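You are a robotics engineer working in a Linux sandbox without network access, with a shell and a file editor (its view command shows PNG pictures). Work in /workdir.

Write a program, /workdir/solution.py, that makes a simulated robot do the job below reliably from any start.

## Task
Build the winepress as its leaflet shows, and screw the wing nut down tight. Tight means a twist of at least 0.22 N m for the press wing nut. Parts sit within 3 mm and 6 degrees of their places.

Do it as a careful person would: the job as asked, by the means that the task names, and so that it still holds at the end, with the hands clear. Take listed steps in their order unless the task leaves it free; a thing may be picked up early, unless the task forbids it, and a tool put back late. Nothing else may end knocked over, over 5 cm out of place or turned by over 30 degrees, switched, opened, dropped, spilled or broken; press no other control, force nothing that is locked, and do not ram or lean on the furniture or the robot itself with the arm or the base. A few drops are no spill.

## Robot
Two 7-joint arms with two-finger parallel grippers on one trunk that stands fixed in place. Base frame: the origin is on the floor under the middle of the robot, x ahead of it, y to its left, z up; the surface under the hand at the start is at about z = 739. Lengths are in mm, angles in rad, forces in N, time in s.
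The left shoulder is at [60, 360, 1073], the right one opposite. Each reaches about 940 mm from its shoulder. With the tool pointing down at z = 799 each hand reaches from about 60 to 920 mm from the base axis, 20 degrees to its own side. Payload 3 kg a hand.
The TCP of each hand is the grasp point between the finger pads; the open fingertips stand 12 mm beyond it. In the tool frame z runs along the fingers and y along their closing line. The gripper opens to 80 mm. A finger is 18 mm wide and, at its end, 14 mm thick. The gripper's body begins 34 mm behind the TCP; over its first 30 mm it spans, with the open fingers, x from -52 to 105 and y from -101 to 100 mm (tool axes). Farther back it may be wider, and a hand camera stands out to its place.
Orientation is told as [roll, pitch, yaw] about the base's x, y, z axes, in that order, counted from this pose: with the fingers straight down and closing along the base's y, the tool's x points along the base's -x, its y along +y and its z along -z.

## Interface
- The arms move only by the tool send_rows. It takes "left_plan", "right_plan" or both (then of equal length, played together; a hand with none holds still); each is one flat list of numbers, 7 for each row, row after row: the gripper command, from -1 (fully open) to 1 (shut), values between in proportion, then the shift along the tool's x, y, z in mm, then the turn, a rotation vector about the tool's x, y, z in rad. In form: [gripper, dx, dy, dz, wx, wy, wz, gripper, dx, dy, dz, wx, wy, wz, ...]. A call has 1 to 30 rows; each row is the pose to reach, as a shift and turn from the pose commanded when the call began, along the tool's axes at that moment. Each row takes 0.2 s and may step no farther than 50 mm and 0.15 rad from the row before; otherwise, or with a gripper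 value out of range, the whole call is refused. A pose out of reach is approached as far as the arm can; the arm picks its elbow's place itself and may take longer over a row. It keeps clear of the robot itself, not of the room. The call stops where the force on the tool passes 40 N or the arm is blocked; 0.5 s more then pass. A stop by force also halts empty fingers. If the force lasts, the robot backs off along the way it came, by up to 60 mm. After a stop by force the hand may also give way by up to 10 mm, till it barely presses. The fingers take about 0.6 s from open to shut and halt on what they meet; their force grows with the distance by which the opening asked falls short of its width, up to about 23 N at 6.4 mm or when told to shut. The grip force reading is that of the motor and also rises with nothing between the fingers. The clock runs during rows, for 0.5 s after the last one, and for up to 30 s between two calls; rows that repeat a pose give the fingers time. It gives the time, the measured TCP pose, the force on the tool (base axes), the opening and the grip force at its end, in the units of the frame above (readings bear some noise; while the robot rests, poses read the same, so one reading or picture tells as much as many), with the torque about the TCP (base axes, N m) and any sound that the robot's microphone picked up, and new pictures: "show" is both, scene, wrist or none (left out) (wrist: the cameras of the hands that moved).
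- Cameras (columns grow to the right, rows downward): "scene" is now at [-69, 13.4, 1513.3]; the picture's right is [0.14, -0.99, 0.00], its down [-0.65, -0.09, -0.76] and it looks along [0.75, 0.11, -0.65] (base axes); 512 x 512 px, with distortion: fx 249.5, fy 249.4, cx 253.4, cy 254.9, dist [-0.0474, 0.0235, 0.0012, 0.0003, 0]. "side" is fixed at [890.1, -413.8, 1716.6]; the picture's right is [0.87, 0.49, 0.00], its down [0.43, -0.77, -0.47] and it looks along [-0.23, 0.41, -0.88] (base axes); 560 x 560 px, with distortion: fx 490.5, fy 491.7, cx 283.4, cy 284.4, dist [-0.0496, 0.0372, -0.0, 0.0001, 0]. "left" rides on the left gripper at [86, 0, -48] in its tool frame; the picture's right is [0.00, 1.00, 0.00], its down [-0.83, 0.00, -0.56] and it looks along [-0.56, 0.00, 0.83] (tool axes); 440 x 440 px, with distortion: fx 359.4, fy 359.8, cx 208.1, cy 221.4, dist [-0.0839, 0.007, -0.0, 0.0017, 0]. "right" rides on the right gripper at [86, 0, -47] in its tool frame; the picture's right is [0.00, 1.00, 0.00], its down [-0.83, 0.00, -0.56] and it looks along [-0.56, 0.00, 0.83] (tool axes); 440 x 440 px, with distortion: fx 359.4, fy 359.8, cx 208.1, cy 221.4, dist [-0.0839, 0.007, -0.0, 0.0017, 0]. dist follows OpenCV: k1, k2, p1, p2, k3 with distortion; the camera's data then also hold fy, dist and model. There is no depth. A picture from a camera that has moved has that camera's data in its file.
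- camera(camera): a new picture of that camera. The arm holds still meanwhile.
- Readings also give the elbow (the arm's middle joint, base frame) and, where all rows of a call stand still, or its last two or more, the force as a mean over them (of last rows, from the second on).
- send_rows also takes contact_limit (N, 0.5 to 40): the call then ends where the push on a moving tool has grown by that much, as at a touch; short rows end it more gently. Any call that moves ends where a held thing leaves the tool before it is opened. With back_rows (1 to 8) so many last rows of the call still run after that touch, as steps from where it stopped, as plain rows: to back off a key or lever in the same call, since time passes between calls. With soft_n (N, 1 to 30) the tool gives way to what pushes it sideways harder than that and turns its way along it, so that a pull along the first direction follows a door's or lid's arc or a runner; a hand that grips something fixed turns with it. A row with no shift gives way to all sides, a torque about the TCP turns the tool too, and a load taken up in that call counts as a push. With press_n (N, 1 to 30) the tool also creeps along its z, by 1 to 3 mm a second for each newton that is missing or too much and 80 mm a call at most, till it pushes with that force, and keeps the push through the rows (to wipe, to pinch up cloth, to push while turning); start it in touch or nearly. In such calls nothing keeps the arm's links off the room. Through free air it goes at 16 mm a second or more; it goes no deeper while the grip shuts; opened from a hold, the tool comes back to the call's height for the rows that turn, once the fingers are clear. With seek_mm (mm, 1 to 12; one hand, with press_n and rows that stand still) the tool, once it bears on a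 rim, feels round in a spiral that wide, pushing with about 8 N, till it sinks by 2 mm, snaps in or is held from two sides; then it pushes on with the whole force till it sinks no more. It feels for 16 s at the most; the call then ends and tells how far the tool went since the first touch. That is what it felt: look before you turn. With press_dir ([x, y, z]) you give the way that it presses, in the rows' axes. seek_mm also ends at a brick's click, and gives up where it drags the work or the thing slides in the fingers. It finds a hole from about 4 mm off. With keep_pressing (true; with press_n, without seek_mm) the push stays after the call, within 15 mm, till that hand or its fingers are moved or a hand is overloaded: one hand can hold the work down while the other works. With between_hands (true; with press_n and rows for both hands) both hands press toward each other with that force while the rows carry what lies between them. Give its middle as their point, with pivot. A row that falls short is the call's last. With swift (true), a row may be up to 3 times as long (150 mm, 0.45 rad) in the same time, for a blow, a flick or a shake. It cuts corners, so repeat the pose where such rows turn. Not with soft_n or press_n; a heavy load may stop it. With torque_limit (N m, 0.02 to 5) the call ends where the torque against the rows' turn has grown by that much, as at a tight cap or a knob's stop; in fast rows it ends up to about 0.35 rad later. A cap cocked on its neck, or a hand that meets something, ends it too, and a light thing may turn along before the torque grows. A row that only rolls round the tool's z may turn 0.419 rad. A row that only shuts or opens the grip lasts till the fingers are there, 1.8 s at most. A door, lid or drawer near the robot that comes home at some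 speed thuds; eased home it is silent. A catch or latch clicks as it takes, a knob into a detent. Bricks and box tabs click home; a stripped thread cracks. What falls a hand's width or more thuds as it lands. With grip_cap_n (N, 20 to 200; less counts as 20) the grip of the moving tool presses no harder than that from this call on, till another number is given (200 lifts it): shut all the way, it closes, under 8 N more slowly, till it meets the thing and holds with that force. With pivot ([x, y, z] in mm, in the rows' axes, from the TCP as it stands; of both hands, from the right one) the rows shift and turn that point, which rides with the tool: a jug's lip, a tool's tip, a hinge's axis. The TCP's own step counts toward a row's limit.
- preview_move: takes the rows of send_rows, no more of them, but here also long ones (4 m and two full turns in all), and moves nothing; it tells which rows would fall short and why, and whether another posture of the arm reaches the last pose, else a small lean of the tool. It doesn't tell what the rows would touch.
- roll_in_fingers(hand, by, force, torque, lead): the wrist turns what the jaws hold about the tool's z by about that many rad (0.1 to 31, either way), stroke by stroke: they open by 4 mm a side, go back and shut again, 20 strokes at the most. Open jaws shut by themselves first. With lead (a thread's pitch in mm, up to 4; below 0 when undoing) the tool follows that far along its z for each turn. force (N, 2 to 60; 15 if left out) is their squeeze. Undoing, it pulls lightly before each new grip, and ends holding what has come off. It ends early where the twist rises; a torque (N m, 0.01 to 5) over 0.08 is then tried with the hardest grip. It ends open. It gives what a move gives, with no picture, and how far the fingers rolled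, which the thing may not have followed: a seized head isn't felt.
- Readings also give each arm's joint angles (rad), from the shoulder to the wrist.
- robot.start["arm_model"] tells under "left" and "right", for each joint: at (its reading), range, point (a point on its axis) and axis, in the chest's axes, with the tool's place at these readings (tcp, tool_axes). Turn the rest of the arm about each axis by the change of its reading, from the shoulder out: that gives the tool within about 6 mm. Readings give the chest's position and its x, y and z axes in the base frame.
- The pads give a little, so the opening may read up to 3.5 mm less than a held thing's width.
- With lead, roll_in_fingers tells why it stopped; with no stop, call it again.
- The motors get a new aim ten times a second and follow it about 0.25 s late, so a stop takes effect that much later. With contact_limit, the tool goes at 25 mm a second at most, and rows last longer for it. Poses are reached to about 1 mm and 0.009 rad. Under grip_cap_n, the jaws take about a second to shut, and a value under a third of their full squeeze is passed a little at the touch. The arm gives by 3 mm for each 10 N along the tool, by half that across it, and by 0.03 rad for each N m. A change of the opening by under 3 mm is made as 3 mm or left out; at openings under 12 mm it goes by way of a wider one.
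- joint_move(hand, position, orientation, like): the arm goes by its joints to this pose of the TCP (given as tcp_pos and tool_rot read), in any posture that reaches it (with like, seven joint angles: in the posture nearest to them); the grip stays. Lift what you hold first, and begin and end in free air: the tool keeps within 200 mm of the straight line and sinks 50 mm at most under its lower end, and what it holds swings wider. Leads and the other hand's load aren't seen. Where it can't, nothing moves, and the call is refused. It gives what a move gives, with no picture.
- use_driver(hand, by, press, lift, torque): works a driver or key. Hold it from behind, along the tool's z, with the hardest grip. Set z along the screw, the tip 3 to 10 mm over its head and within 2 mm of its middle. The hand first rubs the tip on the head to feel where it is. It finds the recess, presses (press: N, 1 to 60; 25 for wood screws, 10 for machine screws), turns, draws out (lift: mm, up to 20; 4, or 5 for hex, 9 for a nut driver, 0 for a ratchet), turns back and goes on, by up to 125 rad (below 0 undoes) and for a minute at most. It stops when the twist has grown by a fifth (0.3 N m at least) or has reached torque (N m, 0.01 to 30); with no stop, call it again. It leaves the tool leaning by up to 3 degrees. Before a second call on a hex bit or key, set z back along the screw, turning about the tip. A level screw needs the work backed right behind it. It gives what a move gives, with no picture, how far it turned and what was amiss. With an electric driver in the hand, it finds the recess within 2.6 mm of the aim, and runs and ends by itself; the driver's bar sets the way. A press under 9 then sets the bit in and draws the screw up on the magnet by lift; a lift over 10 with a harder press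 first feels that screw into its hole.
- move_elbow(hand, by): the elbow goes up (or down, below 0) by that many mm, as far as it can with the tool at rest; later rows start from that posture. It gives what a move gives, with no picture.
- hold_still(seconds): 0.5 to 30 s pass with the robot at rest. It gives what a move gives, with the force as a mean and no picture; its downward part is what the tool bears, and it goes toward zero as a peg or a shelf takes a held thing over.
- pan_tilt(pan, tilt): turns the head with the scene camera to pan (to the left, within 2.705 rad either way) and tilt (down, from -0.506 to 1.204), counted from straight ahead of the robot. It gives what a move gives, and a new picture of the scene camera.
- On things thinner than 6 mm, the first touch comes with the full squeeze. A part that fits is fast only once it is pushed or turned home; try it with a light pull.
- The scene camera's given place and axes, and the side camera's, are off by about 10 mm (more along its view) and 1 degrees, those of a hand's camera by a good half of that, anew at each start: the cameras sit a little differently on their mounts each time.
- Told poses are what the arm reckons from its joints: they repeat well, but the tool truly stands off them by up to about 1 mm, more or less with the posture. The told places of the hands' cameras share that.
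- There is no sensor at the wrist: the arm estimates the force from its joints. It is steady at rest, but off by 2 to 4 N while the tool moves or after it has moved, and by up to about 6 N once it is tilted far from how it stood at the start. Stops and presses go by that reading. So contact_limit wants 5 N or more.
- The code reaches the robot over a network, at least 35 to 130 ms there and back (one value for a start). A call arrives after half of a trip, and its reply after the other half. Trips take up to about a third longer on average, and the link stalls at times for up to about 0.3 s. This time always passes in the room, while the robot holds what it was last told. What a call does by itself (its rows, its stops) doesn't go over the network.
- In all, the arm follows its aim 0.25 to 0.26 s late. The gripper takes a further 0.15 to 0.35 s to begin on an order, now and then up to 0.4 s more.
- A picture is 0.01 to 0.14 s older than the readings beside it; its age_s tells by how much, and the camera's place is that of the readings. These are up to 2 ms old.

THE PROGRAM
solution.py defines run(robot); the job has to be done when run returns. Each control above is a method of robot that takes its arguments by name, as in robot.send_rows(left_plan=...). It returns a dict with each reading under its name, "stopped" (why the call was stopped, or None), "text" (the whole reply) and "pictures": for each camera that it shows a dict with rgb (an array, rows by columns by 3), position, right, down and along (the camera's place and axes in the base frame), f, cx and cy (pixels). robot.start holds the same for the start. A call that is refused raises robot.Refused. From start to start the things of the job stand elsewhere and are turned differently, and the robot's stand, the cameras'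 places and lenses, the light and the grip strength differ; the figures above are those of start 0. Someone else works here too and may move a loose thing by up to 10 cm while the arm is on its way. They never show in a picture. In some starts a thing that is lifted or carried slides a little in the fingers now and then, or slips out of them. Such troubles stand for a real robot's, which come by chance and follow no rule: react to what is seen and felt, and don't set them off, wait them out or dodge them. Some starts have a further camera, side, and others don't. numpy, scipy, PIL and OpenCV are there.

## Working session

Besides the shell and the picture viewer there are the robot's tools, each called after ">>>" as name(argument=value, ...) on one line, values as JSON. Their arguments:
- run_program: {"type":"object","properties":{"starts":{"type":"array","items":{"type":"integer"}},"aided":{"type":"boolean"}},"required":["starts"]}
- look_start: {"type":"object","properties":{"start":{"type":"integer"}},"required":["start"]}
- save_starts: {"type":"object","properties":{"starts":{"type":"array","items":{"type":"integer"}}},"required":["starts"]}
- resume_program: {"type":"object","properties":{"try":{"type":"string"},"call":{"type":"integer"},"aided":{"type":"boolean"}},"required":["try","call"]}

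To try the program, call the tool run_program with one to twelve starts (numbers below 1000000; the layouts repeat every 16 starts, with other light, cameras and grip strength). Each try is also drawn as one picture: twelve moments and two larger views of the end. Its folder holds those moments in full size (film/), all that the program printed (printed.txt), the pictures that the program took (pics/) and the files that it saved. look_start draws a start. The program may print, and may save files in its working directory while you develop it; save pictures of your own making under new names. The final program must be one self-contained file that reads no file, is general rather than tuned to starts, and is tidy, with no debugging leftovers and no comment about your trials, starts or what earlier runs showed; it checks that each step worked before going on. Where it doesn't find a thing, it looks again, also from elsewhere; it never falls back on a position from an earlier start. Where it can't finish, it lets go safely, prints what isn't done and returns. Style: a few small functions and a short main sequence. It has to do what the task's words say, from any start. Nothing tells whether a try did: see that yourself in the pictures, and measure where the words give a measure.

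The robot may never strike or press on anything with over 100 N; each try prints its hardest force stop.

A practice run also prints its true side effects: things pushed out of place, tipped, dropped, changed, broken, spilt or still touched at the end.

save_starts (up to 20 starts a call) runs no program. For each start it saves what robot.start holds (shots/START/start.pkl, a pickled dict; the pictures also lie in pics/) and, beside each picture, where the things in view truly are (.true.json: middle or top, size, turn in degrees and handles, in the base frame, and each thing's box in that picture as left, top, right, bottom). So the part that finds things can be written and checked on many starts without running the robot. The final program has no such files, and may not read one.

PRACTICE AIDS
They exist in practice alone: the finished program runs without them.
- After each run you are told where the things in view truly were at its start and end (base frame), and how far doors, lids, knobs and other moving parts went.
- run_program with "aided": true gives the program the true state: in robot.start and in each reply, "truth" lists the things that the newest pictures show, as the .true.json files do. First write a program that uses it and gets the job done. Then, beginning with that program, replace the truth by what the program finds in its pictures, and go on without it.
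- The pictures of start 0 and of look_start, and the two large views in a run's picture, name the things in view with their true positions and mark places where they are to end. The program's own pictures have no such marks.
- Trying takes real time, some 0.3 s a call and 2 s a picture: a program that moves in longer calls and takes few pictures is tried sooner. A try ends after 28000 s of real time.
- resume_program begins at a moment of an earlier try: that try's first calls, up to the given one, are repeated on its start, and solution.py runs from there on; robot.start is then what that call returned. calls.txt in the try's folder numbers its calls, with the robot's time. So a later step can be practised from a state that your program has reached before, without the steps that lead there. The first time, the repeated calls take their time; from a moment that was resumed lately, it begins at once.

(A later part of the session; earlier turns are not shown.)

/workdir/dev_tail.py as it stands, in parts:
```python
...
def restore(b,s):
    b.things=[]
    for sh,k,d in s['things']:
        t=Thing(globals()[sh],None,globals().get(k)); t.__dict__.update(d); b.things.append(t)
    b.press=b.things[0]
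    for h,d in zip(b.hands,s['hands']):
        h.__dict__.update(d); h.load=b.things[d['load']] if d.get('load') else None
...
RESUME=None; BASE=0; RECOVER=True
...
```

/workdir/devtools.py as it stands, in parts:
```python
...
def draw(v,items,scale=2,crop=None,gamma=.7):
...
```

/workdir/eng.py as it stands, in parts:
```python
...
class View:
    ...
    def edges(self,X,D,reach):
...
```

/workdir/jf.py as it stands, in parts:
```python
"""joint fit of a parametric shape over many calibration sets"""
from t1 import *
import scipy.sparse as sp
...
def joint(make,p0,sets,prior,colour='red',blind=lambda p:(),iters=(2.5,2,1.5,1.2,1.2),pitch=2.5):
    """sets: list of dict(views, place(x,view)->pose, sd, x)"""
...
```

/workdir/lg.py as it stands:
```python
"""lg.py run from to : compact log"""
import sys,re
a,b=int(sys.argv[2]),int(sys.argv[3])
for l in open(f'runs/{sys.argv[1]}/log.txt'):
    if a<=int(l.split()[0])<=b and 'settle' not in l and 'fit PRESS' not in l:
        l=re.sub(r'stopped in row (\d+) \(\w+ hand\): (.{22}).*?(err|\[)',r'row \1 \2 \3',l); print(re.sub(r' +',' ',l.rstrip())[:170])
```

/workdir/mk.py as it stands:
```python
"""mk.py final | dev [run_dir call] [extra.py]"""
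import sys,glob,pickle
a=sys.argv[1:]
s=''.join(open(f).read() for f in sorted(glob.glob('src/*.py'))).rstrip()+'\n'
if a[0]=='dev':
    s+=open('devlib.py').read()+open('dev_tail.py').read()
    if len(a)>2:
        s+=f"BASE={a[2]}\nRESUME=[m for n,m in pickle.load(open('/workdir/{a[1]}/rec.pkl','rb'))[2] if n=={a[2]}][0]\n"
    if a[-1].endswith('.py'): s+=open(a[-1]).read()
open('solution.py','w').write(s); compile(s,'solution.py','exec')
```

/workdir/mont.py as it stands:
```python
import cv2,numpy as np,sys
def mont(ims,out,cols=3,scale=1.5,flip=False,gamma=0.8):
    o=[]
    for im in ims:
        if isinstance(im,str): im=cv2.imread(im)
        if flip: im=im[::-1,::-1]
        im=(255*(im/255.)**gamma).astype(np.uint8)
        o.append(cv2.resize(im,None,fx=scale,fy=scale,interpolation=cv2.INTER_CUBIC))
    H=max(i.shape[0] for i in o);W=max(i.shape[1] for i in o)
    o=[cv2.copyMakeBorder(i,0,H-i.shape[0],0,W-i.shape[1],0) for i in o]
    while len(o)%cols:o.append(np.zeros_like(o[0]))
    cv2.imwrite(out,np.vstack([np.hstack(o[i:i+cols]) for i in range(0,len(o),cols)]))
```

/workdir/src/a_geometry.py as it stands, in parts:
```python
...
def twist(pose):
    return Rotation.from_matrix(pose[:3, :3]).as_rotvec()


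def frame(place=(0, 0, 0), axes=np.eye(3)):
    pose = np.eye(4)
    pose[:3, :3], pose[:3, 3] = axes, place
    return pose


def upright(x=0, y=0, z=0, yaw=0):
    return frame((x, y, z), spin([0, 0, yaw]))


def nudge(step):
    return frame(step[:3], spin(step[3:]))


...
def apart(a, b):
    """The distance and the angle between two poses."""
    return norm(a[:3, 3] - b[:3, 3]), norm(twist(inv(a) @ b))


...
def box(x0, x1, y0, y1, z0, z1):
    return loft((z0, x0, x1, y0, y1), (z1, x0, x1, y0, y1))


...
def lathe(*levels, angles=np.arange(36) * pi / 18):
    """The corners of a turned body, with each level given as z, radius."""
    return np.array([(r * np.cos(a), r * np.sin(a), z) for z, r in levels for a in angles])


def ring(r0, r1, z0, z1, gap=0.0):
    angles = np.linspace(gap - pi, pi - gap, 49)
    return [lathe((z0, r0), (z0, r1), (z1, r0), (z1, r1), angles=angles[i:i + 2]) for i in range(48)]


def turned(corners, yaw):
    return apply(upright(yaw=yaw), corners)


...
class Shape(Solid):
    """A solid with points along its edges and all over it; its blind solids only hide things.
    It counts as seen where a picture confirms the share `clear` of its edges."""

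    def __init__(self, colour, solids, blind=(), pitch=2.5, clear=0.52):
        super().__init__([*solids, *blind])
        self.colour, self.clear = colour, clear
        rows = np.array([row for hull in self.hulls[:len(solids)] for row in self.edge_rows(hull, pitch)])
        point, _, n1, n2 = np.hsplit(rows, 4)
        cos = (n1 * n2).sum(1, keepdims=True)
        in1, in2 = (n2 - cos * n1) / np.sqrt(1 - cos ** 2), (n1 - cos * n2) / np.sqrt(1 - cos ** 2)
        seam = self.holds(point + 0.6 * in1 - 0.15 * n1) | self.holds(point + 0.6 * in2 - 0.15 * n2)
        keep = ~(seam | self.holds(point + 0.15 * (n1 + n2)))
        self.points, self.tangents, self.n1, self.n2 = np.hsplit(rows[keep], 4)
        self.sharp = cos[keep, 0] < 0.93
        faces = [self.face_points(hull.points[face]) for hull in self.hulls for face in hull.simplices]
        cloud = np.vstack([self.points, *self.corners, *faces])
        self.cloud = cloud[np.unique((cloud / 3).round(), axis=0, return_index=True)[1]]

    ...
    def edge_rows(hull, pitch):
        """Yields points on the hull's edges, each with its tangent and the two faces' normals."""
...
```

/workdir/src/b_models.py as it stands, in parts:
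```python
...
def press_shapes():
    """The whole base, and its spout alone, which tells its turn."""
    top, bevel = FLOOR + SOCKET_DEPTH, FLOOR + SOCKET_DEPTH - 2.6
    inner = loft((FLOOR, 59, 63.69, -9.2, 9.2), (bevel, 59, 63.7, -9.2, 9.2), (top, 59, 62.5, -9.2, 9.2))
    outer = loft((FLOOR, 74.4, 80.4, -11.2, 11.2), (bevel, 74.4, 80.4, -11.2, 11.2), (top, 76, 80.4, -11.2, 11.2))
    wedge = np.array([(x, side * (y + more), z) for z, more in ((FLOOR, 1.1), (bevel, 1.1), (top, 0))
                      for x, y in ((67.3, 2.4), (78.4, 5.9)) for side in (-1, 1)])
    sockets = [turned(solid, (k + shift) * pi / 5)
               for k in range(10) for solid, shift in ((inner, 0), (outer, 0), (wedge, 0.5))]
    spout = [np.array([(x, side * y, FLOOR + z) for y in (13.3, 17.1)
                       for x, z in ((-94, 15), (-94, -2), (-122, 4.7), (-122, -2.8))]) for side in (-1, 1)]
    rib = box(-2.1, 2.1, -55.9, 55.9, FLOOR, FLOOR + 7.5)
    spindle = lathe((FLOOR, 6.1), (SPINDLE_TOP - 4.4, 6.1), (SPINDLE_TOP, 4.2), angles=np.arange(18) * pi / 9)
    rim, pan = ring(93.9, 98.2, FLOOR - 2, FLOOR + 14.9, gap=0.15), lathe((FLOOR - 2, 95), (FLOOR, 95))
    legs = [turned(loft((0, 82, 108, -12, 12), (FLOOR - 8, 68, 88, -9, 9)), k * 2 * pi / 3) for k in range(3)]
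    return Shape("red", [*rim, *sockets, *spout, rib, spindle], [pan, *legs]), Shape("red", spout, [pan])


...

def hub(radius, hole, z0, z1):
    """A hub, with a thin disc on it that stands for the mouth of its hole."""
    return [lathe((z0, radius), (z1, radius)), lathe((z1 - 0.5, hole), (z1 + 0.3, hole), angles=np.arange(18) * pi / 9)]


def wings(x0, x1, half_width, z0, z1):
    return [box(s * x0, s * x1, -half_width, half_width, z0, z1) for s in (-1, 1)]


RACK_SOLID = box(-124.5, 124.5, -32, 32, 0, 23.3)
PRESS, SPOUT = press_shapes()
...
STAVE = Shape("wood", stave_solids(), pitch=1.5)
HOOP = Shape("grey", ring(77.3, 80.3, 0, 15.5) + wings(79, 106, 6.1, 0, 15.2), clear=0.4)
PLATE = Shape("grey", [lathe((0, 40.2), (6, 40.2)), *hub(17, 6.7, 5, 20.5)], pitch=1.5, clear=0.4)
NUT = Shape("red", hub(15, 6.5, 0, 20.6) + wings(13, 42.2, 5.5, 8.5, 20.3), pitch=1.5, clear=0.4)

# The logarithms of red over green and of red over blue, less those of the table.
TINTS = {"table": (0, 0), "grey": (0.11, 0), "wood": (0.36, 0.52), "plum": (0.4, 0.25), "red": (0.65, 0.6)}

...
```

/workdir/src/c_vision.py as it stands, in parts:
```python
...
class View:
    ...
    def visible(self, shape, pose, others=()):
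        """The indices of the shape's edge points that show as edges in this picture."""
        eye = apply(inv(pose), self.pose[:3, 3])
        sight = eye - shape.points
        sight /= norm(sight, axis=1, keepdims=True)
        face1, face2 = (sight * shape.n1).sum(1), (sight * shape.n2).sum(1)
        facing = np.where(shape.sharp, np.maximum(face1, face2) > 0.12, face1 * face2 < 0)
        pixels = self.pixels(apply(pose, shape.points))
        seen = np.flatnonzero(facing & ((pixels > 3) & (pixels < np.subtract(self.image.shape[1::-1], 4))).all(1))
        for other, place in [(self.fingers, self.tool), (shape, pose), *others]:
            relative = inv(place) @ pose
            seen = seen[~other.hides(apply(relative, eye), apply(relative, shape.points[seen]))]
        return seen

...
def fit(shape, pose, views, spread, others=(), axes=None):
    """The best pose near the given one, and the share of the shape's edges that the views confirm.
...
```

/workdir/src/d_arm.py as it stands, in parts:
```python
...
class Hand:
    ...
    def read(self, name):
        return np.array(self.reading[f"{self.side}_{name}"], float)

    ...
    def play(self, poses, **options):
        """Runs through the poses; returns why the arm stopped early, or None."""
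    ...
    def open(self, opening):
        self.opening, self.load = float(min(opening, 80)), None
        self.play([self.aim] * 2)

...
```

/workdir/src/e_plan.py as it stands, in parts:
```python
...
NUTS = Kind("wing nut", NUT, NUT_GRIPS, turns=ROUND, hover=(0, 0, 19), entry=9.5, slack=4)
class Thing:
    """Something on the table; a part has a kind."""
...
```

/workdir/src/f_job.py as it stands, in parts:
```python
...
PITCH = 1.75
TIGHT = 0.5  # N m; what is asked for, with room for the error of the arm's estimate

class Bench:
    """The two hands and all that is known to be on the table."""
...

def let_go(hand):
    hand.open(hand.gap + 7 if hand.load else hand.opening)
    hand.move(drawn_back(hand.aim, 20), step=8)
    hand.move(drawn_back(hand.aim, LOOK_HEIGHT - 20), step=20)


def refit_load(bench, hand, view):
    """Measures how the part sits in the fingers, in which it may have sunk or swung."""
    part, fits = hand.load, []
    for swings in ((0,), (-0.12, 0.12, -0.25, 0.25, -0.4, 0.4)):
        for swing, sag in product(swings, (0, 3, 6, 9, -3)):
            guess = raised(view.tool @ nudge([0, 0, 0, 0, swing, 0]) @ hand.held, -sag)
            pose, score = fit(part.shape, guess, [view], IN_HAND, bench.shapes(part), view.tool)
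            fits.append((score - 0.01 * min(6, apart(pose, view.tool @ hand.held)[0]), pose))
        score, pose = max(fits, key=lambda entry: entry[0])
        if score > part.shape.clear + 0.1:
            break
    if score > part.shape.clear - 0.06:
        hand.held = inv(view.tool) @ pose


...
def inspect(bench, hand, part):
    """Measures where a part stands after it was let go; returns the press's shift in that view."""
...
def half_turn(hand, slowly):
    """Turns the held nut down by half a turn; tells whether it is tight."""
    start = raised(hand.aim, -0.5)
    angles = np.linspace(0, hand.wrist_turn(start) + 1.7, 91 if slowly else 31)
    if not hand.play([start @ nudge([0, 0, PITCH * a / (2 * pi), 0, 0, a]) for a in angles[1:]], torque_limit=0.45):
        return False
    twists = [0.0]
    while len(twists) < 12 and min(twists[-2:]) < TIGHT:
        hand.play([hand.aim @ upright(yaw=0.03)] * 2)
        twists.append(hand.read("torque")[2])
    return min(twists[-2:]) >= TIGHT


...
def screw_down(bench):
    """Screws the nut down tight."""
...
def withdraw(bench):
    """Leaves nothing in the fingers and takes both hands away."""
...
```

View /workdir/v.png

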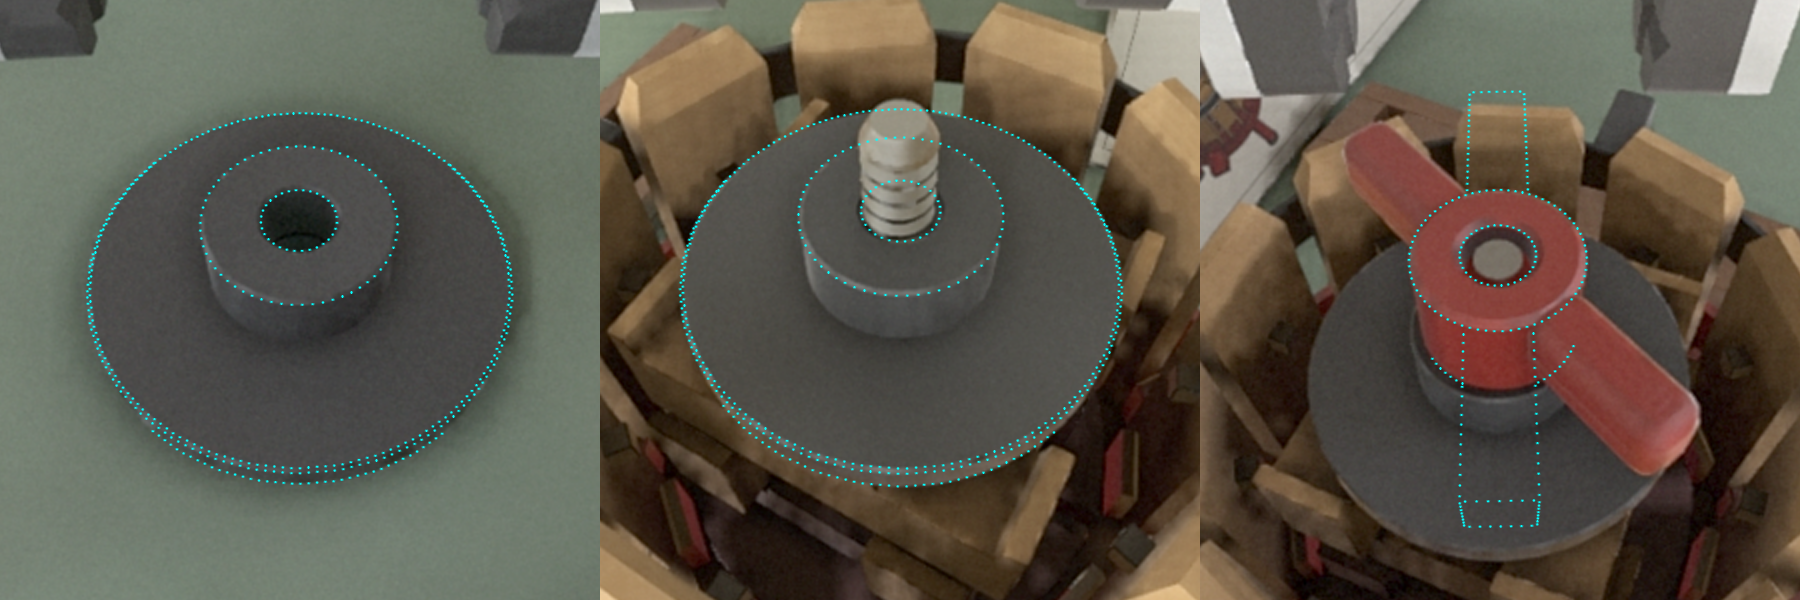

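```bash
cd /workdir && python - <<'E'
p='src/a_geometry.py'; s=open(p).read()
a=s.index('def ring('); b=s.index('def turned(')
s=s[:a]+'''def hollow(*levels, gap=0.0, count=48):
    """The convex pieces of a turned body with a hole; a gap may open it toward -x."""
    angles = np.linspace(gap - pi, pi - gap, count + 1)
    return [lathe(*levels, angles=angles[i:i + 2]) for i in range(count)]


def ring(r0, r1, z0, z1, gap=0.0):
    return hollow((z0, r0), (z0, r1), (z1, r0), (z1, r1), gap=gap)


'''+s[b:]
s=s.replace('''    """A solid with points along its edges and all over it; its blind solids only hide things.
    It counts as seen where a picture confirms the share `clear` of its edges."""

    def __init__(self, colour, solids, blind=(), pitch=2.5, clear=0.52):
        super().__init__([*solids, *blind])
        self.colour, self.clear = colour, clear
        rows = np.array([row for hull in self.hulls[:len(solids)] for row in self.edge_rows(hull, pitch)])
''','''    """A solid with points along its edges and all over it. Its rounded solids show their outline
    alone, and its blind ones only hide things. It counts as seen where a picture confirms the
    share `clear` of its edges."""

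    def __init__(self, colour, solids, rounded=(), blind=(), pitch=2.5, clear=0.52):
        super().__init__([*solids, *rounded, *blind])
        self.colour, self.clear = colour, clear
        rows = [list(self.edge_rows(hull, pitch)) for hull in self.hulls[:len(solids) + len(rounded)]]
        soft = np.repeat(np.arange(len(rows)) >= len(solids), list(map(len, rows)))
        rows = np.array(list(chain(*rows)))
''')
s=s.replace("        self.sharp = cos[keep, 0] < 0.93\n","        self.sharp = cos[keep, 0] < 0.93\n        self.crisp = self.sharp & ~soft[keep]\n")
open(p,'w').write(s)
p='src/c_vision.py'; s=open(p).read()
s=s.replace("facing = np.where(shape.sharp, np.maximum(face1","facing = np.where(shape.crisp, np.maximum(face1")
open(p,'w').write(s)
p='src/b_models.py'; s=open(p).read()
s=s.replace('''    return Shape("red", [*rim, *sockets, *spout, rib, spindle], [pan, *legs]), Shape("red", spout, [pan])''','''    return Shape("red", [*rim, *sockets, *spout, rib, spindle], blind=[pan, *legs]), Shape("red", spout, blind=[pan])''')
a=s.index('def hub('); b=s.index('RACK_SOLID =')
s=s[:a]+'''def plate_solids():
    """The disc and its hub, with a thin disc on that to stand for the mouth of the hole."""
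    mouth = lathe((20, 6.7), (20.8, 6.7), angles=np.arange(18) * pi / 9)
    return [lathe((0, 40.2), (6, 40.2)), lathe((5, 17), (20.5, 17)), mouth]


def nut_shape():
    hub = hollow((0, 6.3), (0, 13.8), (1.2, 15), (21, 15), (22.2, 13.8), (22.2, 7.5), (20.9, 6.3), count=32)
    wing = np.vstack([box(11, 41.9, -3.8, 3.8, 9, 19.5), box(13.3, 39.6, -6.1, 6.1, 9, 19.5),
                      box(13.3, 39.6, -3.8, 3.8, 6.7, 21.8)])
    return Shape("red", hub, rounded=[wing, turned(wing, pi)], pitch=1.5, clear=0.45)


'''+s[b:]
s=s.replace('''HOOP = Shape("grey", ring(77.3, 80.3, 0, 15.5) + wings(79, 106, 6.1, 0, 15.2), clear=0.4)''','''HOOP = Shape("grey", ring(77.3, 80.3, 0, 15.5) + [box(s * 79, s * 106, -6.1, 6.1, 0, 15.2) for s in (-1, 1)], clear=0.4)''')
a=s.index('PLATE = Shape'); b=s.index('\n# The logarithms')
s=s[:a]+'PLATE = Shape("grey", plate_solids(), pitch=1.5, clear=0.4)\nNUT = nut_shape()\n'+s[b:]
open(p,'w').write(s)
E
cat > n4.py <<'E'
from devtools import *
V=pickle.load(open('closeups.pkl','rb'))
out=[]
for v,T in V['NUT'][:19]:
    P,sc=fit(NUT,T,[v],[1.5,1.5,2,.02,.02,.02]); out.append([sc,*(P-T)[:3,3]])
print(np.array(out).T.round(2))
rng=np.random.default_rng(0)
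for v,T in [V['NUT'][1]]+V['NUT'][19:]:
    class B:
        shapes=lambda s,p:[]
    base=inv(v.tool)@T
    for k in range(5):
        h=v.hand; h.load=Thing(NUT,T,NUTS); off=[(0,0,0),(0,0,-5),(4,0,0),(-4,0,0),(0,0,-3)][k]
        h.held=frame(off)@nudge([0,0,0,0,.15*(k==4),0])@base; refit_load(B(),h,v)
        print((h.held-base)[:3,3].round(1),np.degrees(twist(h.held@inv(base))).round(1)[1],round(fit(NUT,v.tool@h.held,[v],[.1]*3+[.001]*3)[1],2),end=' | ')
    print()
E
python n4.py
```

```text
[[ 0.7   0.82  0.73  0.79  0.79  0.83  0.8   0.81  0.8   0.81  0.81  0.86  0.82  0.83  0.85  0.8   0.53  0.47  0.73]
 [ 0.74  0.5   1.09 -0.79  0.41  0.51  0.32  0.28  0.45  0.47  0.23  0.16  0.3   0.17  0.2   0.07 -0.04 -0.   -0.37]
 [-0.04  0.39  0.67 -0.46  0.05  0.24  0.01  0.11  0.2   0.25  0.09  0.14  0.08  0.1   0.08  0.07  0.33  0.19  0.02]
 [ 1.41 -0.01  2.38  1.11  0.11  0.36  0.11 -0.03  0.23  0.05 -0.02  0.04 -0.04 -0.05 -0.04 -0.17  0.14 -0.18  0.21]]
[ 0.8 -0.   0.3] 1.0 0.9 | [ 0.8 -0.1  0.2] 0.8 0.9 | [ 1.  -0.   0.2] 1.0 0.84 | [ 0.4 -0.   0.3] 0.6 0.83 | [ 0.8 -0.1  0.7] 2.0 0.85 | 
[-0.1 -0.7 -0.6] -0.3 0.66 | [ 0.4 -0.9 -0.8] -0.1 0.58 | [ 1.1 -1.  -1.3] 0.2 0.56 | [-0.4 -0.7 -0.4] -0.4 0.63 | [ 1.1 -1.  -1.2] 0.3 0.55 | 
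[-0.7 -0.5 -0.5] -0.2 0.67 | [-0.4 -0.5 -0.7] -0.1 0.64 | [ 0.1 -0.6 -1. ] 0.1 0.59 | [-1.1 -0.5 -0.3] -0.3 0.66 | [-0.2 -0.6 -0.8] 0.1 0.61 | 
[-0.8 -0.4 -0.3] -0.3 0.6 | [-0.5 -0.4 -0.5] -0.3 0.58 | [-0.7 -0.4 -0.4] -0.4 0.59 | [-1.  -0.4 -0.2] -0.5 0.6 | [-0.6 -0.4 -0.5] -0.4 0.59 | 
```

```bash
cd /workdir && cat > n5.py <<'E'
from devtools import *
src=open('jf.py').read().replace('from t1 import *',''); exec(src)
V=pickle.load(open('closeups.pkl','rb'))
_S=Shape
def Shape(c,sol,blind,pitch): return _S(c,sol[:-2],rounded=sol[-2:],pitch=pitch)
def nut(p):
    hub=hollow((0,p['rh']),(0,p['R']-p['c']),(p['c'],p['R']),(p['H']-p['c'],p['R']),(p['H'],p['R']-p['c']),(p['H'],p['rm']),(p['H']-p['d'],p['rh']),count=32)
    x0,x1,y,z0,z1,k=11,p['L'],p['w'],p['z0'],p['z1'],p['k']
    w=np.vstack([box(x0,x1,-y+k,y-k,z0+k,z1-k),box(x0+k,x1-k,-y,y,z0+k,z1-k),box(x0+k,x1-k,-y+k,y-k,z0,z1)])
    w[:,2]+=p['s']*(w[:,0]-28)/14
    return hub+[w,turned(w,pi)]
S=[]
for i,(v,T) in enumerate(V['NUT']):
    if i in(16,17): continue
    T=fit(NUT,T,[v],[1.5,1.5,2,.02,.02,.02])[0]
    S.append(dict(views=[v],place=(lambda x,v,T=T:T@nudge(x)),sd=[1.5,1.5,1,.01,.02,.03],x=np.zeros(6)))
p,sh=joint(nut,dict(R=15,c=1.2,H=22.2,rh=6.3,rm=7.5,d=1.3,L=41.9,w=6.1,z0=6.7,z1=21.8,k=2.3,s=0),S,dict(c=.4,k=.4,d=.4),iters=(6,4,3,2.5,2,1.5,1.2,1.2),pitch=1.5)
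print(' '.join(f"{fit(sh,s['place'](s['x'],0),s['views'],[1,1,1,.01,.02,.02])[1]:.2f}" for s in S))
cv2.imwrite('v.png',np.hstack([draw(s['views'][0],[(sh,s['place'](s['x'],0))],3,640) for s in (S[-3],S[-1])]))
E
python n5.py
```

```text
R=14.98(0.04) c=1.22(0.03) H=22.38(0.12) rh=6.31(0.04) rm=7.52(0.04) d=1.28(0.06) L=42.00(0.15) w=6.12(0.03) z0=6.16(0.40) z1=22.27(0.24) k=2.96(0.09) s=-0.17(0.29)
0.73 0.86 0.78 0.87 0.83 0.86 0.85 0.86 0.88 0.86 0.87 0.87 0.87 0.85 0.87 0.85 0.74 0.63 0.64 0.57
```

View /workdir/v.png

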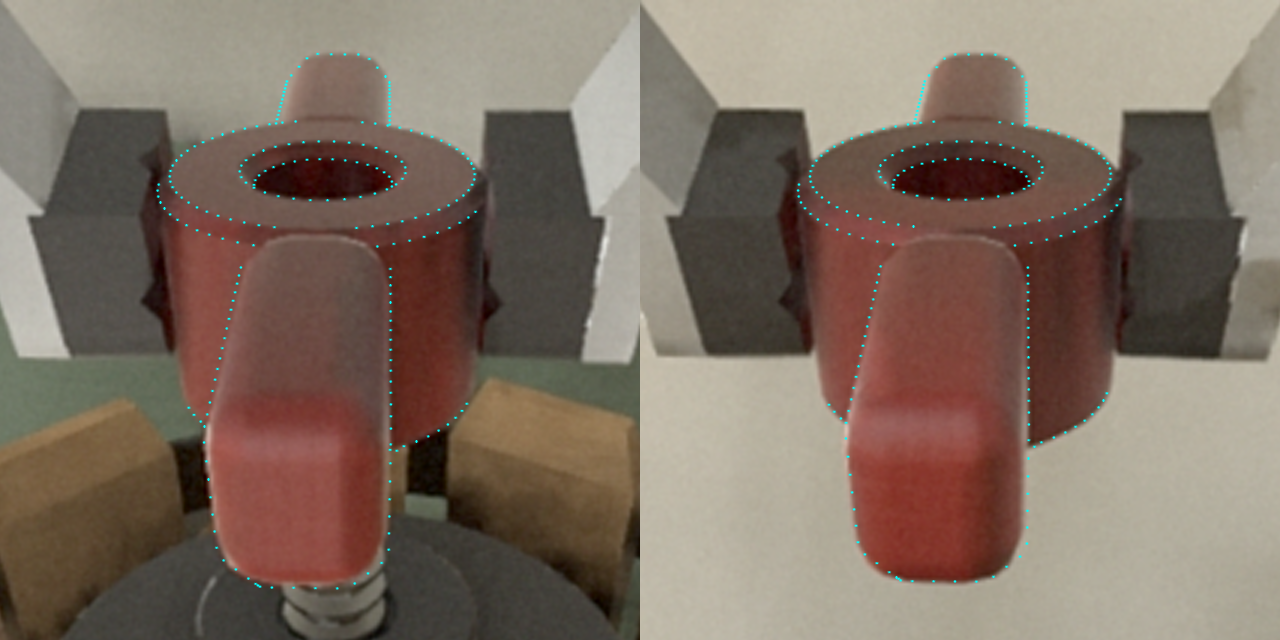

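```bash
cd /workdir && python - <<'E'
p='src/b_models.py'; s=open(p).read()
a=s.index('    wing = np.vstack'); b=s.index('    return Shape("red", hub')
s=s[:a]+'''    wing = np.vstack([box(11, 42, -3.2, 3.2, 9.2, 19.3), box(14, 39, -6.1, 6.1, 9.2, 19.3),
                      box(14, 39, -3.2, 3.2, 6.3, 22.1)])
'''+s[b:]
open(p,'w').write(s)
p='src/f_job.py'; s=open(p).read()
s=s.replace('''            fits.append((score - 0.01 * min(6, apart(pose, view.tool @ hand.held)[0]), pose))
''','''            distance, angle = apart(pose, view.tool @ hand.held)
            fits.append((score - 0.01 * min(6, distance) - 0.3 * angle, pose))
''')
open(p,'w').write(s)
E
python n4.py | tail -4; python mk.py dev runs/021_start19 770
```

```text
[ 0.9 -0.1  0.3] 1.2 0.9 | [ 0.8 -0.1  0.4] 1.3 0.9 | [ 1.  -0.1  0.3] 1.3 0.89 | [ 0.8 -0.1  0.3] 1.0 0.9 | [ 1.2 -0.1  0.4] 1.9 0.87 | 
[ 1.  -1.  -1.2] 0.1 0.65 | [ 0.3 -0.8 -0.8] -0.2 0.68 | [ 1.3 -1.  -1.4] 0.2 0.63 | [ 0.4 -0.9 -0.9] -0.1 0.69 | [ 1.4 -1.  -1.4] 0.4 0.62 | 
[-0.5 -0.5 -0.7] -0.3 0.7 | [-0.2 -0.5 -0.9] -0.2 0.69 | [-0.2 -0.5 -0.8] -0.1 0.69 | [-0.8 -0.5 -0.5] -0.4 0.69 | [-0.2 -0.5 -0.8] 0.0 0.69 | 
[-0.6 -0.4 -0.4] -0.4 0.64 | [-0.4 -0.4 -0.6] -0.3 0.63 | [-0.4 -0.4 -0.6] -0.3 0.64 | [-0.8 -0.4 -0.3] -0.4 0.63 | [-0.1 -0.4 -0.7] 0.0 0.63 | 
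```

>>> resume_program(try="021_start19", call=770, aided=true)

```text
start 19: the program ran to its end; ended at 1827 s after 380 calls; force stops 0; side effects: none; picture: runs/022_start19/film.png
truly, at the start (base frame, mm): press stave middle [655.0, 284.0, 798.0], turned 1.0 degrees; press stave middle [705.0, 285.0, 798.0], turned 1.0 degrees; press stave middle [755.0, 286.0, 798.0], turned 1.0 degrees; press stave middle [805.0, 287.0, 798.0], turned 1.0 degrees; press stave middle [855.0, 288.0, 798.0], turned 1.0 degrees; press stave middle [608.0, -103.0, 798.0], turned 1.0 degrees; press stave middle [658.0, -102.0, 798.0], turned 1.0 degrees; press stave middle [708.0, -101.0, 798.0], turned 1.0 degrees; press stave middle [758.0, -101.0, 798.0], turned 1.0 degrees; press stave middle [808.0, -100.0, 798.0], turned 1.0 degrees; press hoop middle [660.0, 479.0, 747.0], turned -6.0 degrees; half moon board middle [571.0, -254.0, 756.0], turned -77.0 degrees; half moon board middle [674.0, -238.0, 756.0], turned -92.0 degrees; notched press block middle [825.0, -166.0, 754.0], turned 7.0 degrees; notched press block middle [804.0, -225.0, 754.0], turned -7.0 degrees; notched press block middle [783.0, -274.0, 754.0], turned -12.0 degrees
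truly, at the end (base frame, mm): press stave middle [776.0, 60.0, 844.0], turned -36.0 degrees; press stave middle [789.0, 100.0, 844.0], turned 0.0 degrees; press stave middle [665.0, 140.0, 844.0], turned -36.0 degrees; press stave middle [741.0, 165.0, 844.0], turned 72.0 degrees; press stave middle [699.0, 165.0, 844.0], turned -72.0 degrees; press stave middle [665.0, 60.0, 844.0], turned 36.0 degrees; press stave middle [651.0, 100.0, 844.0], turned 0.0 degrees; press stave middle [776.0, 140.0, 844.0], turned 36.0 degrees; press stave middle [699.0, 34.0, 844.0], turned 72.0 degrees; press stave middle [741.0, 35.0, 844.0], turned -72.0 degrees; press hoop middle [721.0, 100.0, 869.0], turned -91.0 degrees; half moon board middle [690.0, 100.0, 812.0], turned 90.0 degrees; half moon board middle [750.0, 100.0, 812.0], turned -90.0 degrees; notched press block middle [746.0, 100.0, 864.0], turned -91.0 degrees; notched press block middle [694.0, 100.0, 864.0], turned -91.0 degrees; notched press block middle [720.0, 126.0, 839.0], turned -1.0 degrees
The winepress is not finished: the wing nut is not screwed down tight.
```

```bash
cd /workdir; python lg.py 022_start19 770 1200 | grep -v "fit NUT 0.[6-9]" | cut -c1-130 | head -90
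```

```text
 770 MOVE wing nut right w30 tilt -0.20 [678.8 -383.5 739.0 y21 l-0.0,-0.0] -> [720.1 100.7 910.2 y30 l-0.0,0.1]
 787 gap 29.8 force 24.9
 793 held 0.65 (0.5 -0.8 -0.6) (0.2 0.0 0.1)
 796 held 0.69 (-0.1 -0.0 0.3) (0.1 0.1 0.0)
 800 set_in -0.1
 805 stands [-1.0 -0.7 172.3 y30 l-0.2,0.2]
 813 stands [-1.1 -0.7 172.5 y30 l0.0,0.4]
 823 half_turn False -0.03
 828 stands [1.1 0.3 171.3 y-164 l-0.3,0.0]
 838 half_turn False 0.02
 843 stands [1.0 0.3 170.5 y-164 l-0.2,0.3]
 853 half_turn False 0.0
 858 stands [1.1 0.3 169.7 y-164 l0.0,0.2]
 868 half_turn False -0.04
 873 stands [1.3 0.4 169.1 y-164 l-0.2,-0.0]
 880 half_turn False 0.06
 885 stands [1.3 0.4 168.2 y-164 l-0.1,0.1]
 895 half_turn False -0.12
 900 stands [1.3 0.3 167.4 y-164 l-0.2,0.1]
 910 half_turn False -0.12
 915 stands [1.3 0.3 166.5 y-164 l-0.1,0.1]
 925 half_turn False -0.03
 930 stands [1.2 0.3 165.6 y-164 l-0.2,0.1]
 940 half_turn False -0.06
 945 stands [1.1 0.3 164.7 y-164 l-0.2,0.2]
 951 half_turn False -0.1
 956 stands [1.2 0.4 163.9 y-164 l0.0,0.1]
 965 half_turn False -0.03
 970 stands [1.2 0.2 162.9 y-164 l-0.2,0.1]
 982 half_turn False 0.03
 987 stands [1.2 0.3 162.2 y-164 l-0.1,0.1]
 997 play left dict_keys(['torque_limit']) row 25 the torque grew by the err (-0.2 0.1 1.2) F (2.0 0.3 0.0) z 916.7
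1008 half_turn False 0.37
1013 fit NUT 0.41 (-0.4 0.9 0.2) (0.1 0.3 -0.9)
1037 HUNT wing nut 4 0.68 [720.1 100.3 899.6 y-23 l0.2,0.2] 14
1037 RELOCATED (720.2 100.3 910.7) [] []
1042 stands [-0.9 0.6 161.8 y-23 l0.2,0.3]
1052 play left dict_keys(['torque_limit']) row 16 the torque grew by the err (-0.1 0.0 1.0) F (1.2 -1.0 -0.5) z 916.2
1063 half_turn False 0.26
1068 fit NUT 0.45 (0.2 0.9 -0.0) (0.1 0.3 -0.1)
1092 HUNT wing nut 4 0.71 [719.8 100.0 899.5 y154 l-0.2,0.5] 13
1092 RELOCATED (719.9 100.0 910.6) [] []
1097 stands [-1.1 0.6 161.8 y155 l-0.0,0.4]
1107 play left dict_keys(['torque_limit']) row 17 the torque grew by the err (0.0 0.3 0.8) F (0.5 0.6 -1.2) z 916.1
1118 half_turn False 0.23
1123 fit NUT 0.42 (0.3 0.6 0.4) (0.3 0.2 -0.1)
1147 HUNT wing nut 4 0.69 [720.0 100.1 899.5 y152 l0.1,0.5] 14
1147 RELOCATED (720.1 100.1 910.6) [] []
1147 EMPTY_HANDS None
```

```bash
cd /workdir && cat > q.py <<'E'
import pickle,sys,numpy as np
run,base,a,b=sys.argv[1],*map(int,sys.argv[2:5])
st,calls,marks=pickle.load(open(f'runs/{run}/rec.pkl','rb'))
for i in range(a,b+1):
    n,kw,r=calls[i-base-1]
    s='left' if 'left_plan' in kw else 'right'
    if n=='send_rows': print(i,len(kw[s+'_plan'])//7,'yaw %.3f'%r[s+'_tool_rot'][2],'z',r[s+'_tcp_pos'][2],'T',r[s+'_torque'],'F',r[s+'_force'],'gap',r[s+'_finger_gap'],'j7',r[s+'_joint angles'][6])
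E
python q.py 022_start19 770 993 1009; python q.py 022_start19 770 1051 1063 | cut -c1-60
```

```text
993 2 yaw 0.288 z 916.4 T [0.2, 0.12, -0.13] F [1.4, -1.2, 1.5] gap 43.8 j7 0.782
994 2 yaw 0.288 z 917.2 T [0.08, 0.07, -0.2] F [0.9, -0.5, -0.2] gap 43.8 j7 0.782
995 2 yaw 0.279 z 917.2 T [0.12, 0.18, -0.27] F [1.6, -0.3, -0.9] gap 43.8 j7 0.768
996 2 yaw 0.279 z 917.3 T [-0.09, 0.03, -0.31] F [1.3, -0.5, -0.1] gap 29.8 j7 0.764
997 30 yaw -0.557 z 916.7 T [-0.03, -0.11, -0.04] F [2.0, 0.3, 0.0] gap 27.6 j7 0.002
998 2 yaw -0.576 z 916.7 T [0.08, -0.11, 0.1] F [1.2, -0.6, 0.3] gap 27.6 j7 -0.016
999 2 yaw -0.606 z 916.7 T [0.01, 0.25, 0.35] F [1.8, 0.1, 0.9] gap 27.6 j7 -0.044
1000 2 yaw -0.637 z 916.7 T [-0.13, 0.12, 0.11] F [-0.4, 1.1, 1.7] gap 28.2 j7 -0.073
1001 2 yaw -0.667 z 916.6 T [-0.15, 0.25, 0.35] F [2.8, 1.2, -0.5] gap 28.0 j7 -0.099
1002 2 yaw -0.695 z 916.6 T [-0.01, -0.11, 0.38] F [2.1, 0.3, 1.1] gap 28.0 j7 -0.127
1003 2 yaw -0.723 z 916.6 T [0.05, -0.2, 0.32] F [1.4, -0.4, 1.5] gap 28.2 j7 -0.152
1004 2 yaw -0.750 z 916.6 T [0.06, -0.34, 0.38] F [0.2, 0.0, 1.5] gap 28.2 j7 -0.178
1005 2 yaw -0.780 z 916.6 T [-0.13, -0.01, 0.2] F [0.1, 1.6, 1.1] gap 28.2 j7 -0.208
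1006 2 yaw -0.810 z 916.6 T [-0.19, -0.02, 0.09] F [0.4, 0.9, 1.8] gap 28.2 j7 -0.234
1007 2 yaw -0.839 z 916.6 T [-0.12, 0.02, 0.21] F [-0.6, 0.5, 1.7] gap 28.2 j7 -0.262
1008 2 yaw -0.868 z 916.6 T [-0.19, 0.1, 0.37] F [0.7, 1.6, 0.8] gap 28.4 j7 -0.29
1009 2 yaw -0.879 z 916.6 T [-0.04, 0.05, -0.06] F [1.7, 0.3, 0.7] gap 35.4 j7 -0.298
1051 2 yaw -0.396 z 916.4 T [-0.03, 0.17, -0.12] F [2.8, 2.3
1052 30 yaw -0.791 z 916.2 T [0.22, 0.04, 0.16] F [1.2, -1.0
1053 2 yaw -0.803 z 916.2 T [-0.07, 0.14, 0.48] F [1.5, 0.4,
1054 2 yaw -0.832 z 916.2 T [0.1, -0.03, 0.45] F [1.6, 0.0, 
1055 2 yaw -0.866 z 916.2 T [-0.07, 0.43, 0.27] F [2.3, 0.4,
1056 2 yaw -0.896 z 916.3 T [-0.22, 0.38, 0.21] F [1.4, 1.6,
1057 2 yaw -0.928 z 916.3 T [-0.23, 0.24, 0.32] F [3.4, 0.4,
1058 2 yaw -0.955 z 916.3 T [-0.09, 0.06, 0.08] F [1.0, 0.3,
1059 2 yaw -0.986 z 916.3 T [-0.06, 0.09, 0.17] F [0.8, 1.0,
1060 2 yaw -1.017 z 916.3 T [-0.19, 0.44, 0.16] F [2.5, 1.5,
1061 2 yaw -1.047 z 916.3 T [0.02, -0.07, 0.25] F [1.5, 0.8,
1062 2 yaw -1.077 z 916.3 T [-0.11, 0.19, -0.02] F [2.2, 2.1
1063 2 yaw -1.108 z 916.3 T [-0.02, 0.01, 0.26] F [3.1, -1.0
```

```bash
cd /workdir && python - <<'E'
import pickle,numpy as np
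st,calls,marks=pickle.load(open('runs/022_start19/rec.pkl','rb'))
print(calls[1003-771][2]['text'][:900]); print([k for k in calls[1003-771][2]])
T=[(i+771,r['left_torque'][2],r['left_finger_gap']) for i,(n,kw,r) in enumerate(calls) if n in('hold_still','camera')]
print(np.std([t[1] for t in T]),np.mean([t[1] for t in T]))
for a in (818,833,848,863,978):
    print([(round(calls[i-771][2]['left_torque'][2],2),calls[i-771][2]['left_finger_gap']) for i in range(a,a+8)])
E
grep -n "half_turn\|torque\|gap" runs/018_start22/log.txt | tail -8 | cut -c1-170
```

```text
t: 1585.8
left_tcp_pos: [719.5, 100.4, 916.6]
left_tool_rot: [0.0, -0.002, -0.723]
left_force: [1.4, -0.4, 1.5]
left_torque: [0.05, -0.2, 0.32]
left_finger_gap: 28.2
left_grip_force: 24.8
left_joint angles: [0.005, 0.712, 0.469, 1.511, -0.358, 1.004, -0.152]
left_elbow: [321.9, 320.9, 1263.9]
right_tcp_pos: [429.5, -469.9, 1060.1]
right_tool_rot: [0.0, 0.0, -0.004]
right_force: [-0.6, -0.4, 2.2]
right_torque: [0.15, -0.08, 0.01]
right_finger_gap: 36.8
right_grip_force: 0.0
right_joint angles: [-2.354, 0.864, 2.199, 2.541, -0.696, 1.285, 0.293]
right_elbow: [-40.0, -555.0, 1314.9]
left joints allow a turn about the tool's z of: [3.665, -2.443]
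chest position: [-0.0, 0.0, 1073.0]
chest axes: [[1.0, 0.0, 0.0], [0.0, 1.0, 0.0], [0.0, 0.0, 1.0]]
head pan, tilt: [0.127, 0.796]
['stopped', 'text', 't', 'left_tcp_pos', 'left_tool_rot', 'left_force', 'left_torque', 'left_finger_gap', 'left_grip_force', 'left_joint angles', 'left_elbow', 'right_tcp_pos', 'right_tool_rot', 'right_force', 'right_torque', 'right_finger_gap', 'right_grip_force', 'right_joint angles', 'right_elbow', "left joints allow a turn about the tool's z of", 'chest position', 'chest axes', 'head pan, tilt', 'truth', 'pictures']
368:1125    half_turn False 0.07
372:1140    half_turn False 0.14
377:1155    half_turn False 0.06
382:1172    half_turn False 0.26
386:1183    play left {'torque_limit': 0.45} stopped in row 28 (left hand): the torque grew by the amount asked; the commanded pose is now the measured one err (-0.0 0.1 
387:1194    half_turn False 0.47
392:1209    play left {'torque_limit': 0.45} stopped in row 8 (left hand): the torque grew by the amount asked; the commanded pose is now the measured one err (0.7 0.6 1.
393:1211    half_turn True 0.6Traceback (most recent call last):
  File "<stdin>", line 4, in <module>
KeyError: 'left_torque'
```

```bash
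cd /workdir && python - <<'E'
p='src/f_job.py'; s=open(p).read()
s=s.replace('''    """Turns the held nut down by half a turn; tells whether it is tight."""''','''    """Turns the held nut down by half a turn; tells whether it is tight. Once the twist rises, the
    hand goes on in short steps, in which the pads may slip round the hub till they meet the wings."""''')
s=s.replace('''    twists = [0.0]
    while len(twists) < 12 and min(twists[-2:]) < TIGHT:
        hand.play([hand.aim @ upright(yaw=0.03)] * 2)
        twists.append(hand.read("torque")[2])
    return min(twists[-2:]) >= TIGHT
''','''    twists = [0.0] * 3
    for _ in range(28):
        hand.play([hand.aim @ upright(yaw=0.04)] * 2)
        twists.append(hand.read("torque")[2])
        if np.mean(twists[-4:]) > TIGHT:
            return True
    return False
''')
s=s.replace('''        let_go(hand)
        nut.pose = inv(shift) @ nut.pose
        shift = inspect(bench, hand, nut)
        if tight:
            return height < 3
''','''        let_go(hand)
        nut.pose = inv(shift) @ nut.pose
        if tight:
            return height < 3
        shift = inspect(bench, hand, nut)
''')
s=s.replace("TIGHT = 0.5 ","TIGHT = 0.55 ")
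open(p,'w').write(s)
E
cat > x4.py <<'E'

def _run(robot):
    b=Bench(robot); restore(b,RESUME); screw_down(b); withdraw(b); print('done')
E
python mk.py dev runs/022_start19 987 x4.py
```

```text
(no output)
```

>>> resume_program(try="022_start19", call=987)

```text
start 19: the program ran to its end; ended at 1613 s after 38 calls; force stops 0; side effects: none; picture: runs/023_start19/film.png
truly, at the start (base frame, mm): press stave middle [655.0, 284.0, 798.0], turned 1.0 degrees; press stave middle [705.0, 285.0, 798.0], turned 1.0 degrees; press stave middle [755.0, 286.0, 798.0], turned 1.0 degrees; press stave middle [805.0, 287.0, 798.0], turned 1.0 degrees; press stave middle [855.0, 288.0, 798.0], turned 1.0 degrees; press stave middle [608.0, -103.0, 798.0], turned 1.0 degrees; press stave middle [658.0, -102.0, 798.0], turned 1.0 degrees; press stave middle [708.0, -101.0, 798.0], turned 1.0 degrees; press stave middle [758.0, -101.0, 798.0], turned 1.0 degrees; press stave middle [808.0, -100.0, 798.0], turned 1.0 degrees; press hoop middle [660.0, 479.0, 747.0], turned -6.0 degrees; half moon board middle [571.0, -254.0, 756.0], turned -77.0 degrees; half moon board middle [674.0, -238.0, 756.0], turned -92.0 degrees; notched press block middle [825.0, -166.0, 754.0], turned 7.0 degrees; notched press block middle [804.0, -225.0, 754.0], turned -7.0 degrees; notched press block middle [783.0, -274.0, 754.0], turned -12.0 degrees
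truly, at the end (base frame, mm): press stave middle [776.0, 60.0, 844.0], turned -36.0 degrees; press stave middle [789.0, 100.0, 844.0], turned 0.0 degrees; press stave middle [665.0, 140.0, 844.0], turned -36.0 degrees; press stave middle [741.0, 165.0, 844.0], turned 72.0 degrees; press stave middle [699.0, 165.0, 844.0], turned -72.0 degrees; press stave middle [665.0, 60.0, 844.0], turned 36.0 degrees; press stave middle [651.0, 100.0, 844.0], turned 0.0 degrees; press stave middle [776.0, 140.0, 844.0], turned 36.0 degrees; press stave middle [699.0, 34.0, 844.0], turned 72.0 degrees; press stave middle [741.0, 35.0, 844.0], turned -72.0 degrees; press hoop middle [721.0, 99.0, 869.0], turned -91.0 degrees; half moon board middle [690.0, 100.0, 812.0], turned 90.0 degrees; half moon board middle [750.0, 100.0, 812.0], turned -90.0 degrees; notched press block middle [746.0, 100.0, 864.0], turned -91.0 degrees; notched press block middle [694.0, 100.0, 864.0], turned -90.0 degrees; notched press block middle [720.0, 126.0, 839.0], turned -1.0 degrees
done
```

```bash
cd /workdir && python q.py 023_start19 987 1000 1022 | cut -c1-100 | sed 's/F \[.*\] gap/gap/'; python mk.py dev
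```

```text
1000 2 yaw 0.288 z 917.5 T [-0.22, 0.02, -0.22] gap 43.8 j7 0.785
1001 2 yaw 0.288 z 917.3 T [-0.08, -0.16, -0.23] gap 29.8 j7 0.78
1002 30 yaw -0.677 z 916.7 T [-0.22, 0.33, -0.28] gap 27.6 j7 -0.108
1003 2 yaw -0.702 z 916.7 T [-0.29, 0.34, -0.04] gap 27.6 j7 -0.129
1004 2 yaw -0.738 z 916.7 T [-0.23, 0.34, 0.31] gap 27.6 j7 -0.164
1005 2 yaw -0.777 z 916.7 T [-0.19, 0.31, 0.14] gap 27.6 j7 -0.201
1006 2 yaw -0.817 z 916.7 T [-0.15, 0.13, 0.28] gap 27.8 j7 -0.237
1007 2 yaw -0.855 z 916.7 T [0.04, -0.05, 0.36] gap 28.2 j7 -0.274
1008 2 yaw -0.900 z 916.7 T [0.02, -0.05, 0.15] gap 28.6 j7 -0.316
1009 2 yaw -0.939 z 916.7 T [0.24, -0.08, 0.31] gap 28.8 j7 -0.353
1010 2 yaw -0.983 z 916.7 T [0.09, 0.41, 0.07] gap 29.2 j7 -0.393
1011 2 yaw -1.023 z 916.7 T [-0.13, 0.3, 0.21] gap 29.4 j7 -0.431
1012 2 yaw -1.065 z 916.7 T [0.07, 0.1, 0.23] gap 29.6 j7 -0.471
1013 2 yaw -1.098 z 916.7 T [-0.06, -0.2, 0.45] gap 29.6 j7 -0.501
1014 2 yaw -1.138 z 916.7 T [-0.12, 0.62, 0.41] gap 29.6 j7 -0.539
1015 2 yaw -1.175 z 916.7 T [-0.04, -0.47, 0.43] gap 29.6 j7 -0.574
1016 2 yaw -1.213 z 916.7 T [0.15, 0.52, 0.61] gap 29.6 j7 -0.609
1017 2 yaw -1.250 z 916.7 T [-0.14, -0.34, 0.51] gap 29.8 j7 -0.642
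1018 2 yaw -1.283 z 916.6 T [0.09, 0.58, 0.56] gap 29.8 j7 -0.675
1019 2 yaw -1.325 z 916.6 T [0.03, 0.28, 0.69] gap 29.8 j7 -0.714
1020 2 yaw -1.353 z 916.6 T [-0.07, 0.03, -0.24] gap 36.8 j7 -0.738
1021 4 yaw -1.353 z 936.3 T [0.02, -0.06, -0.26] gap 36.8 j7 -0.747
1022 3 yaw -1.353 z 971.3 T [0.13, 0.08, -0.1] gap 36.8 j7 -0.763
```

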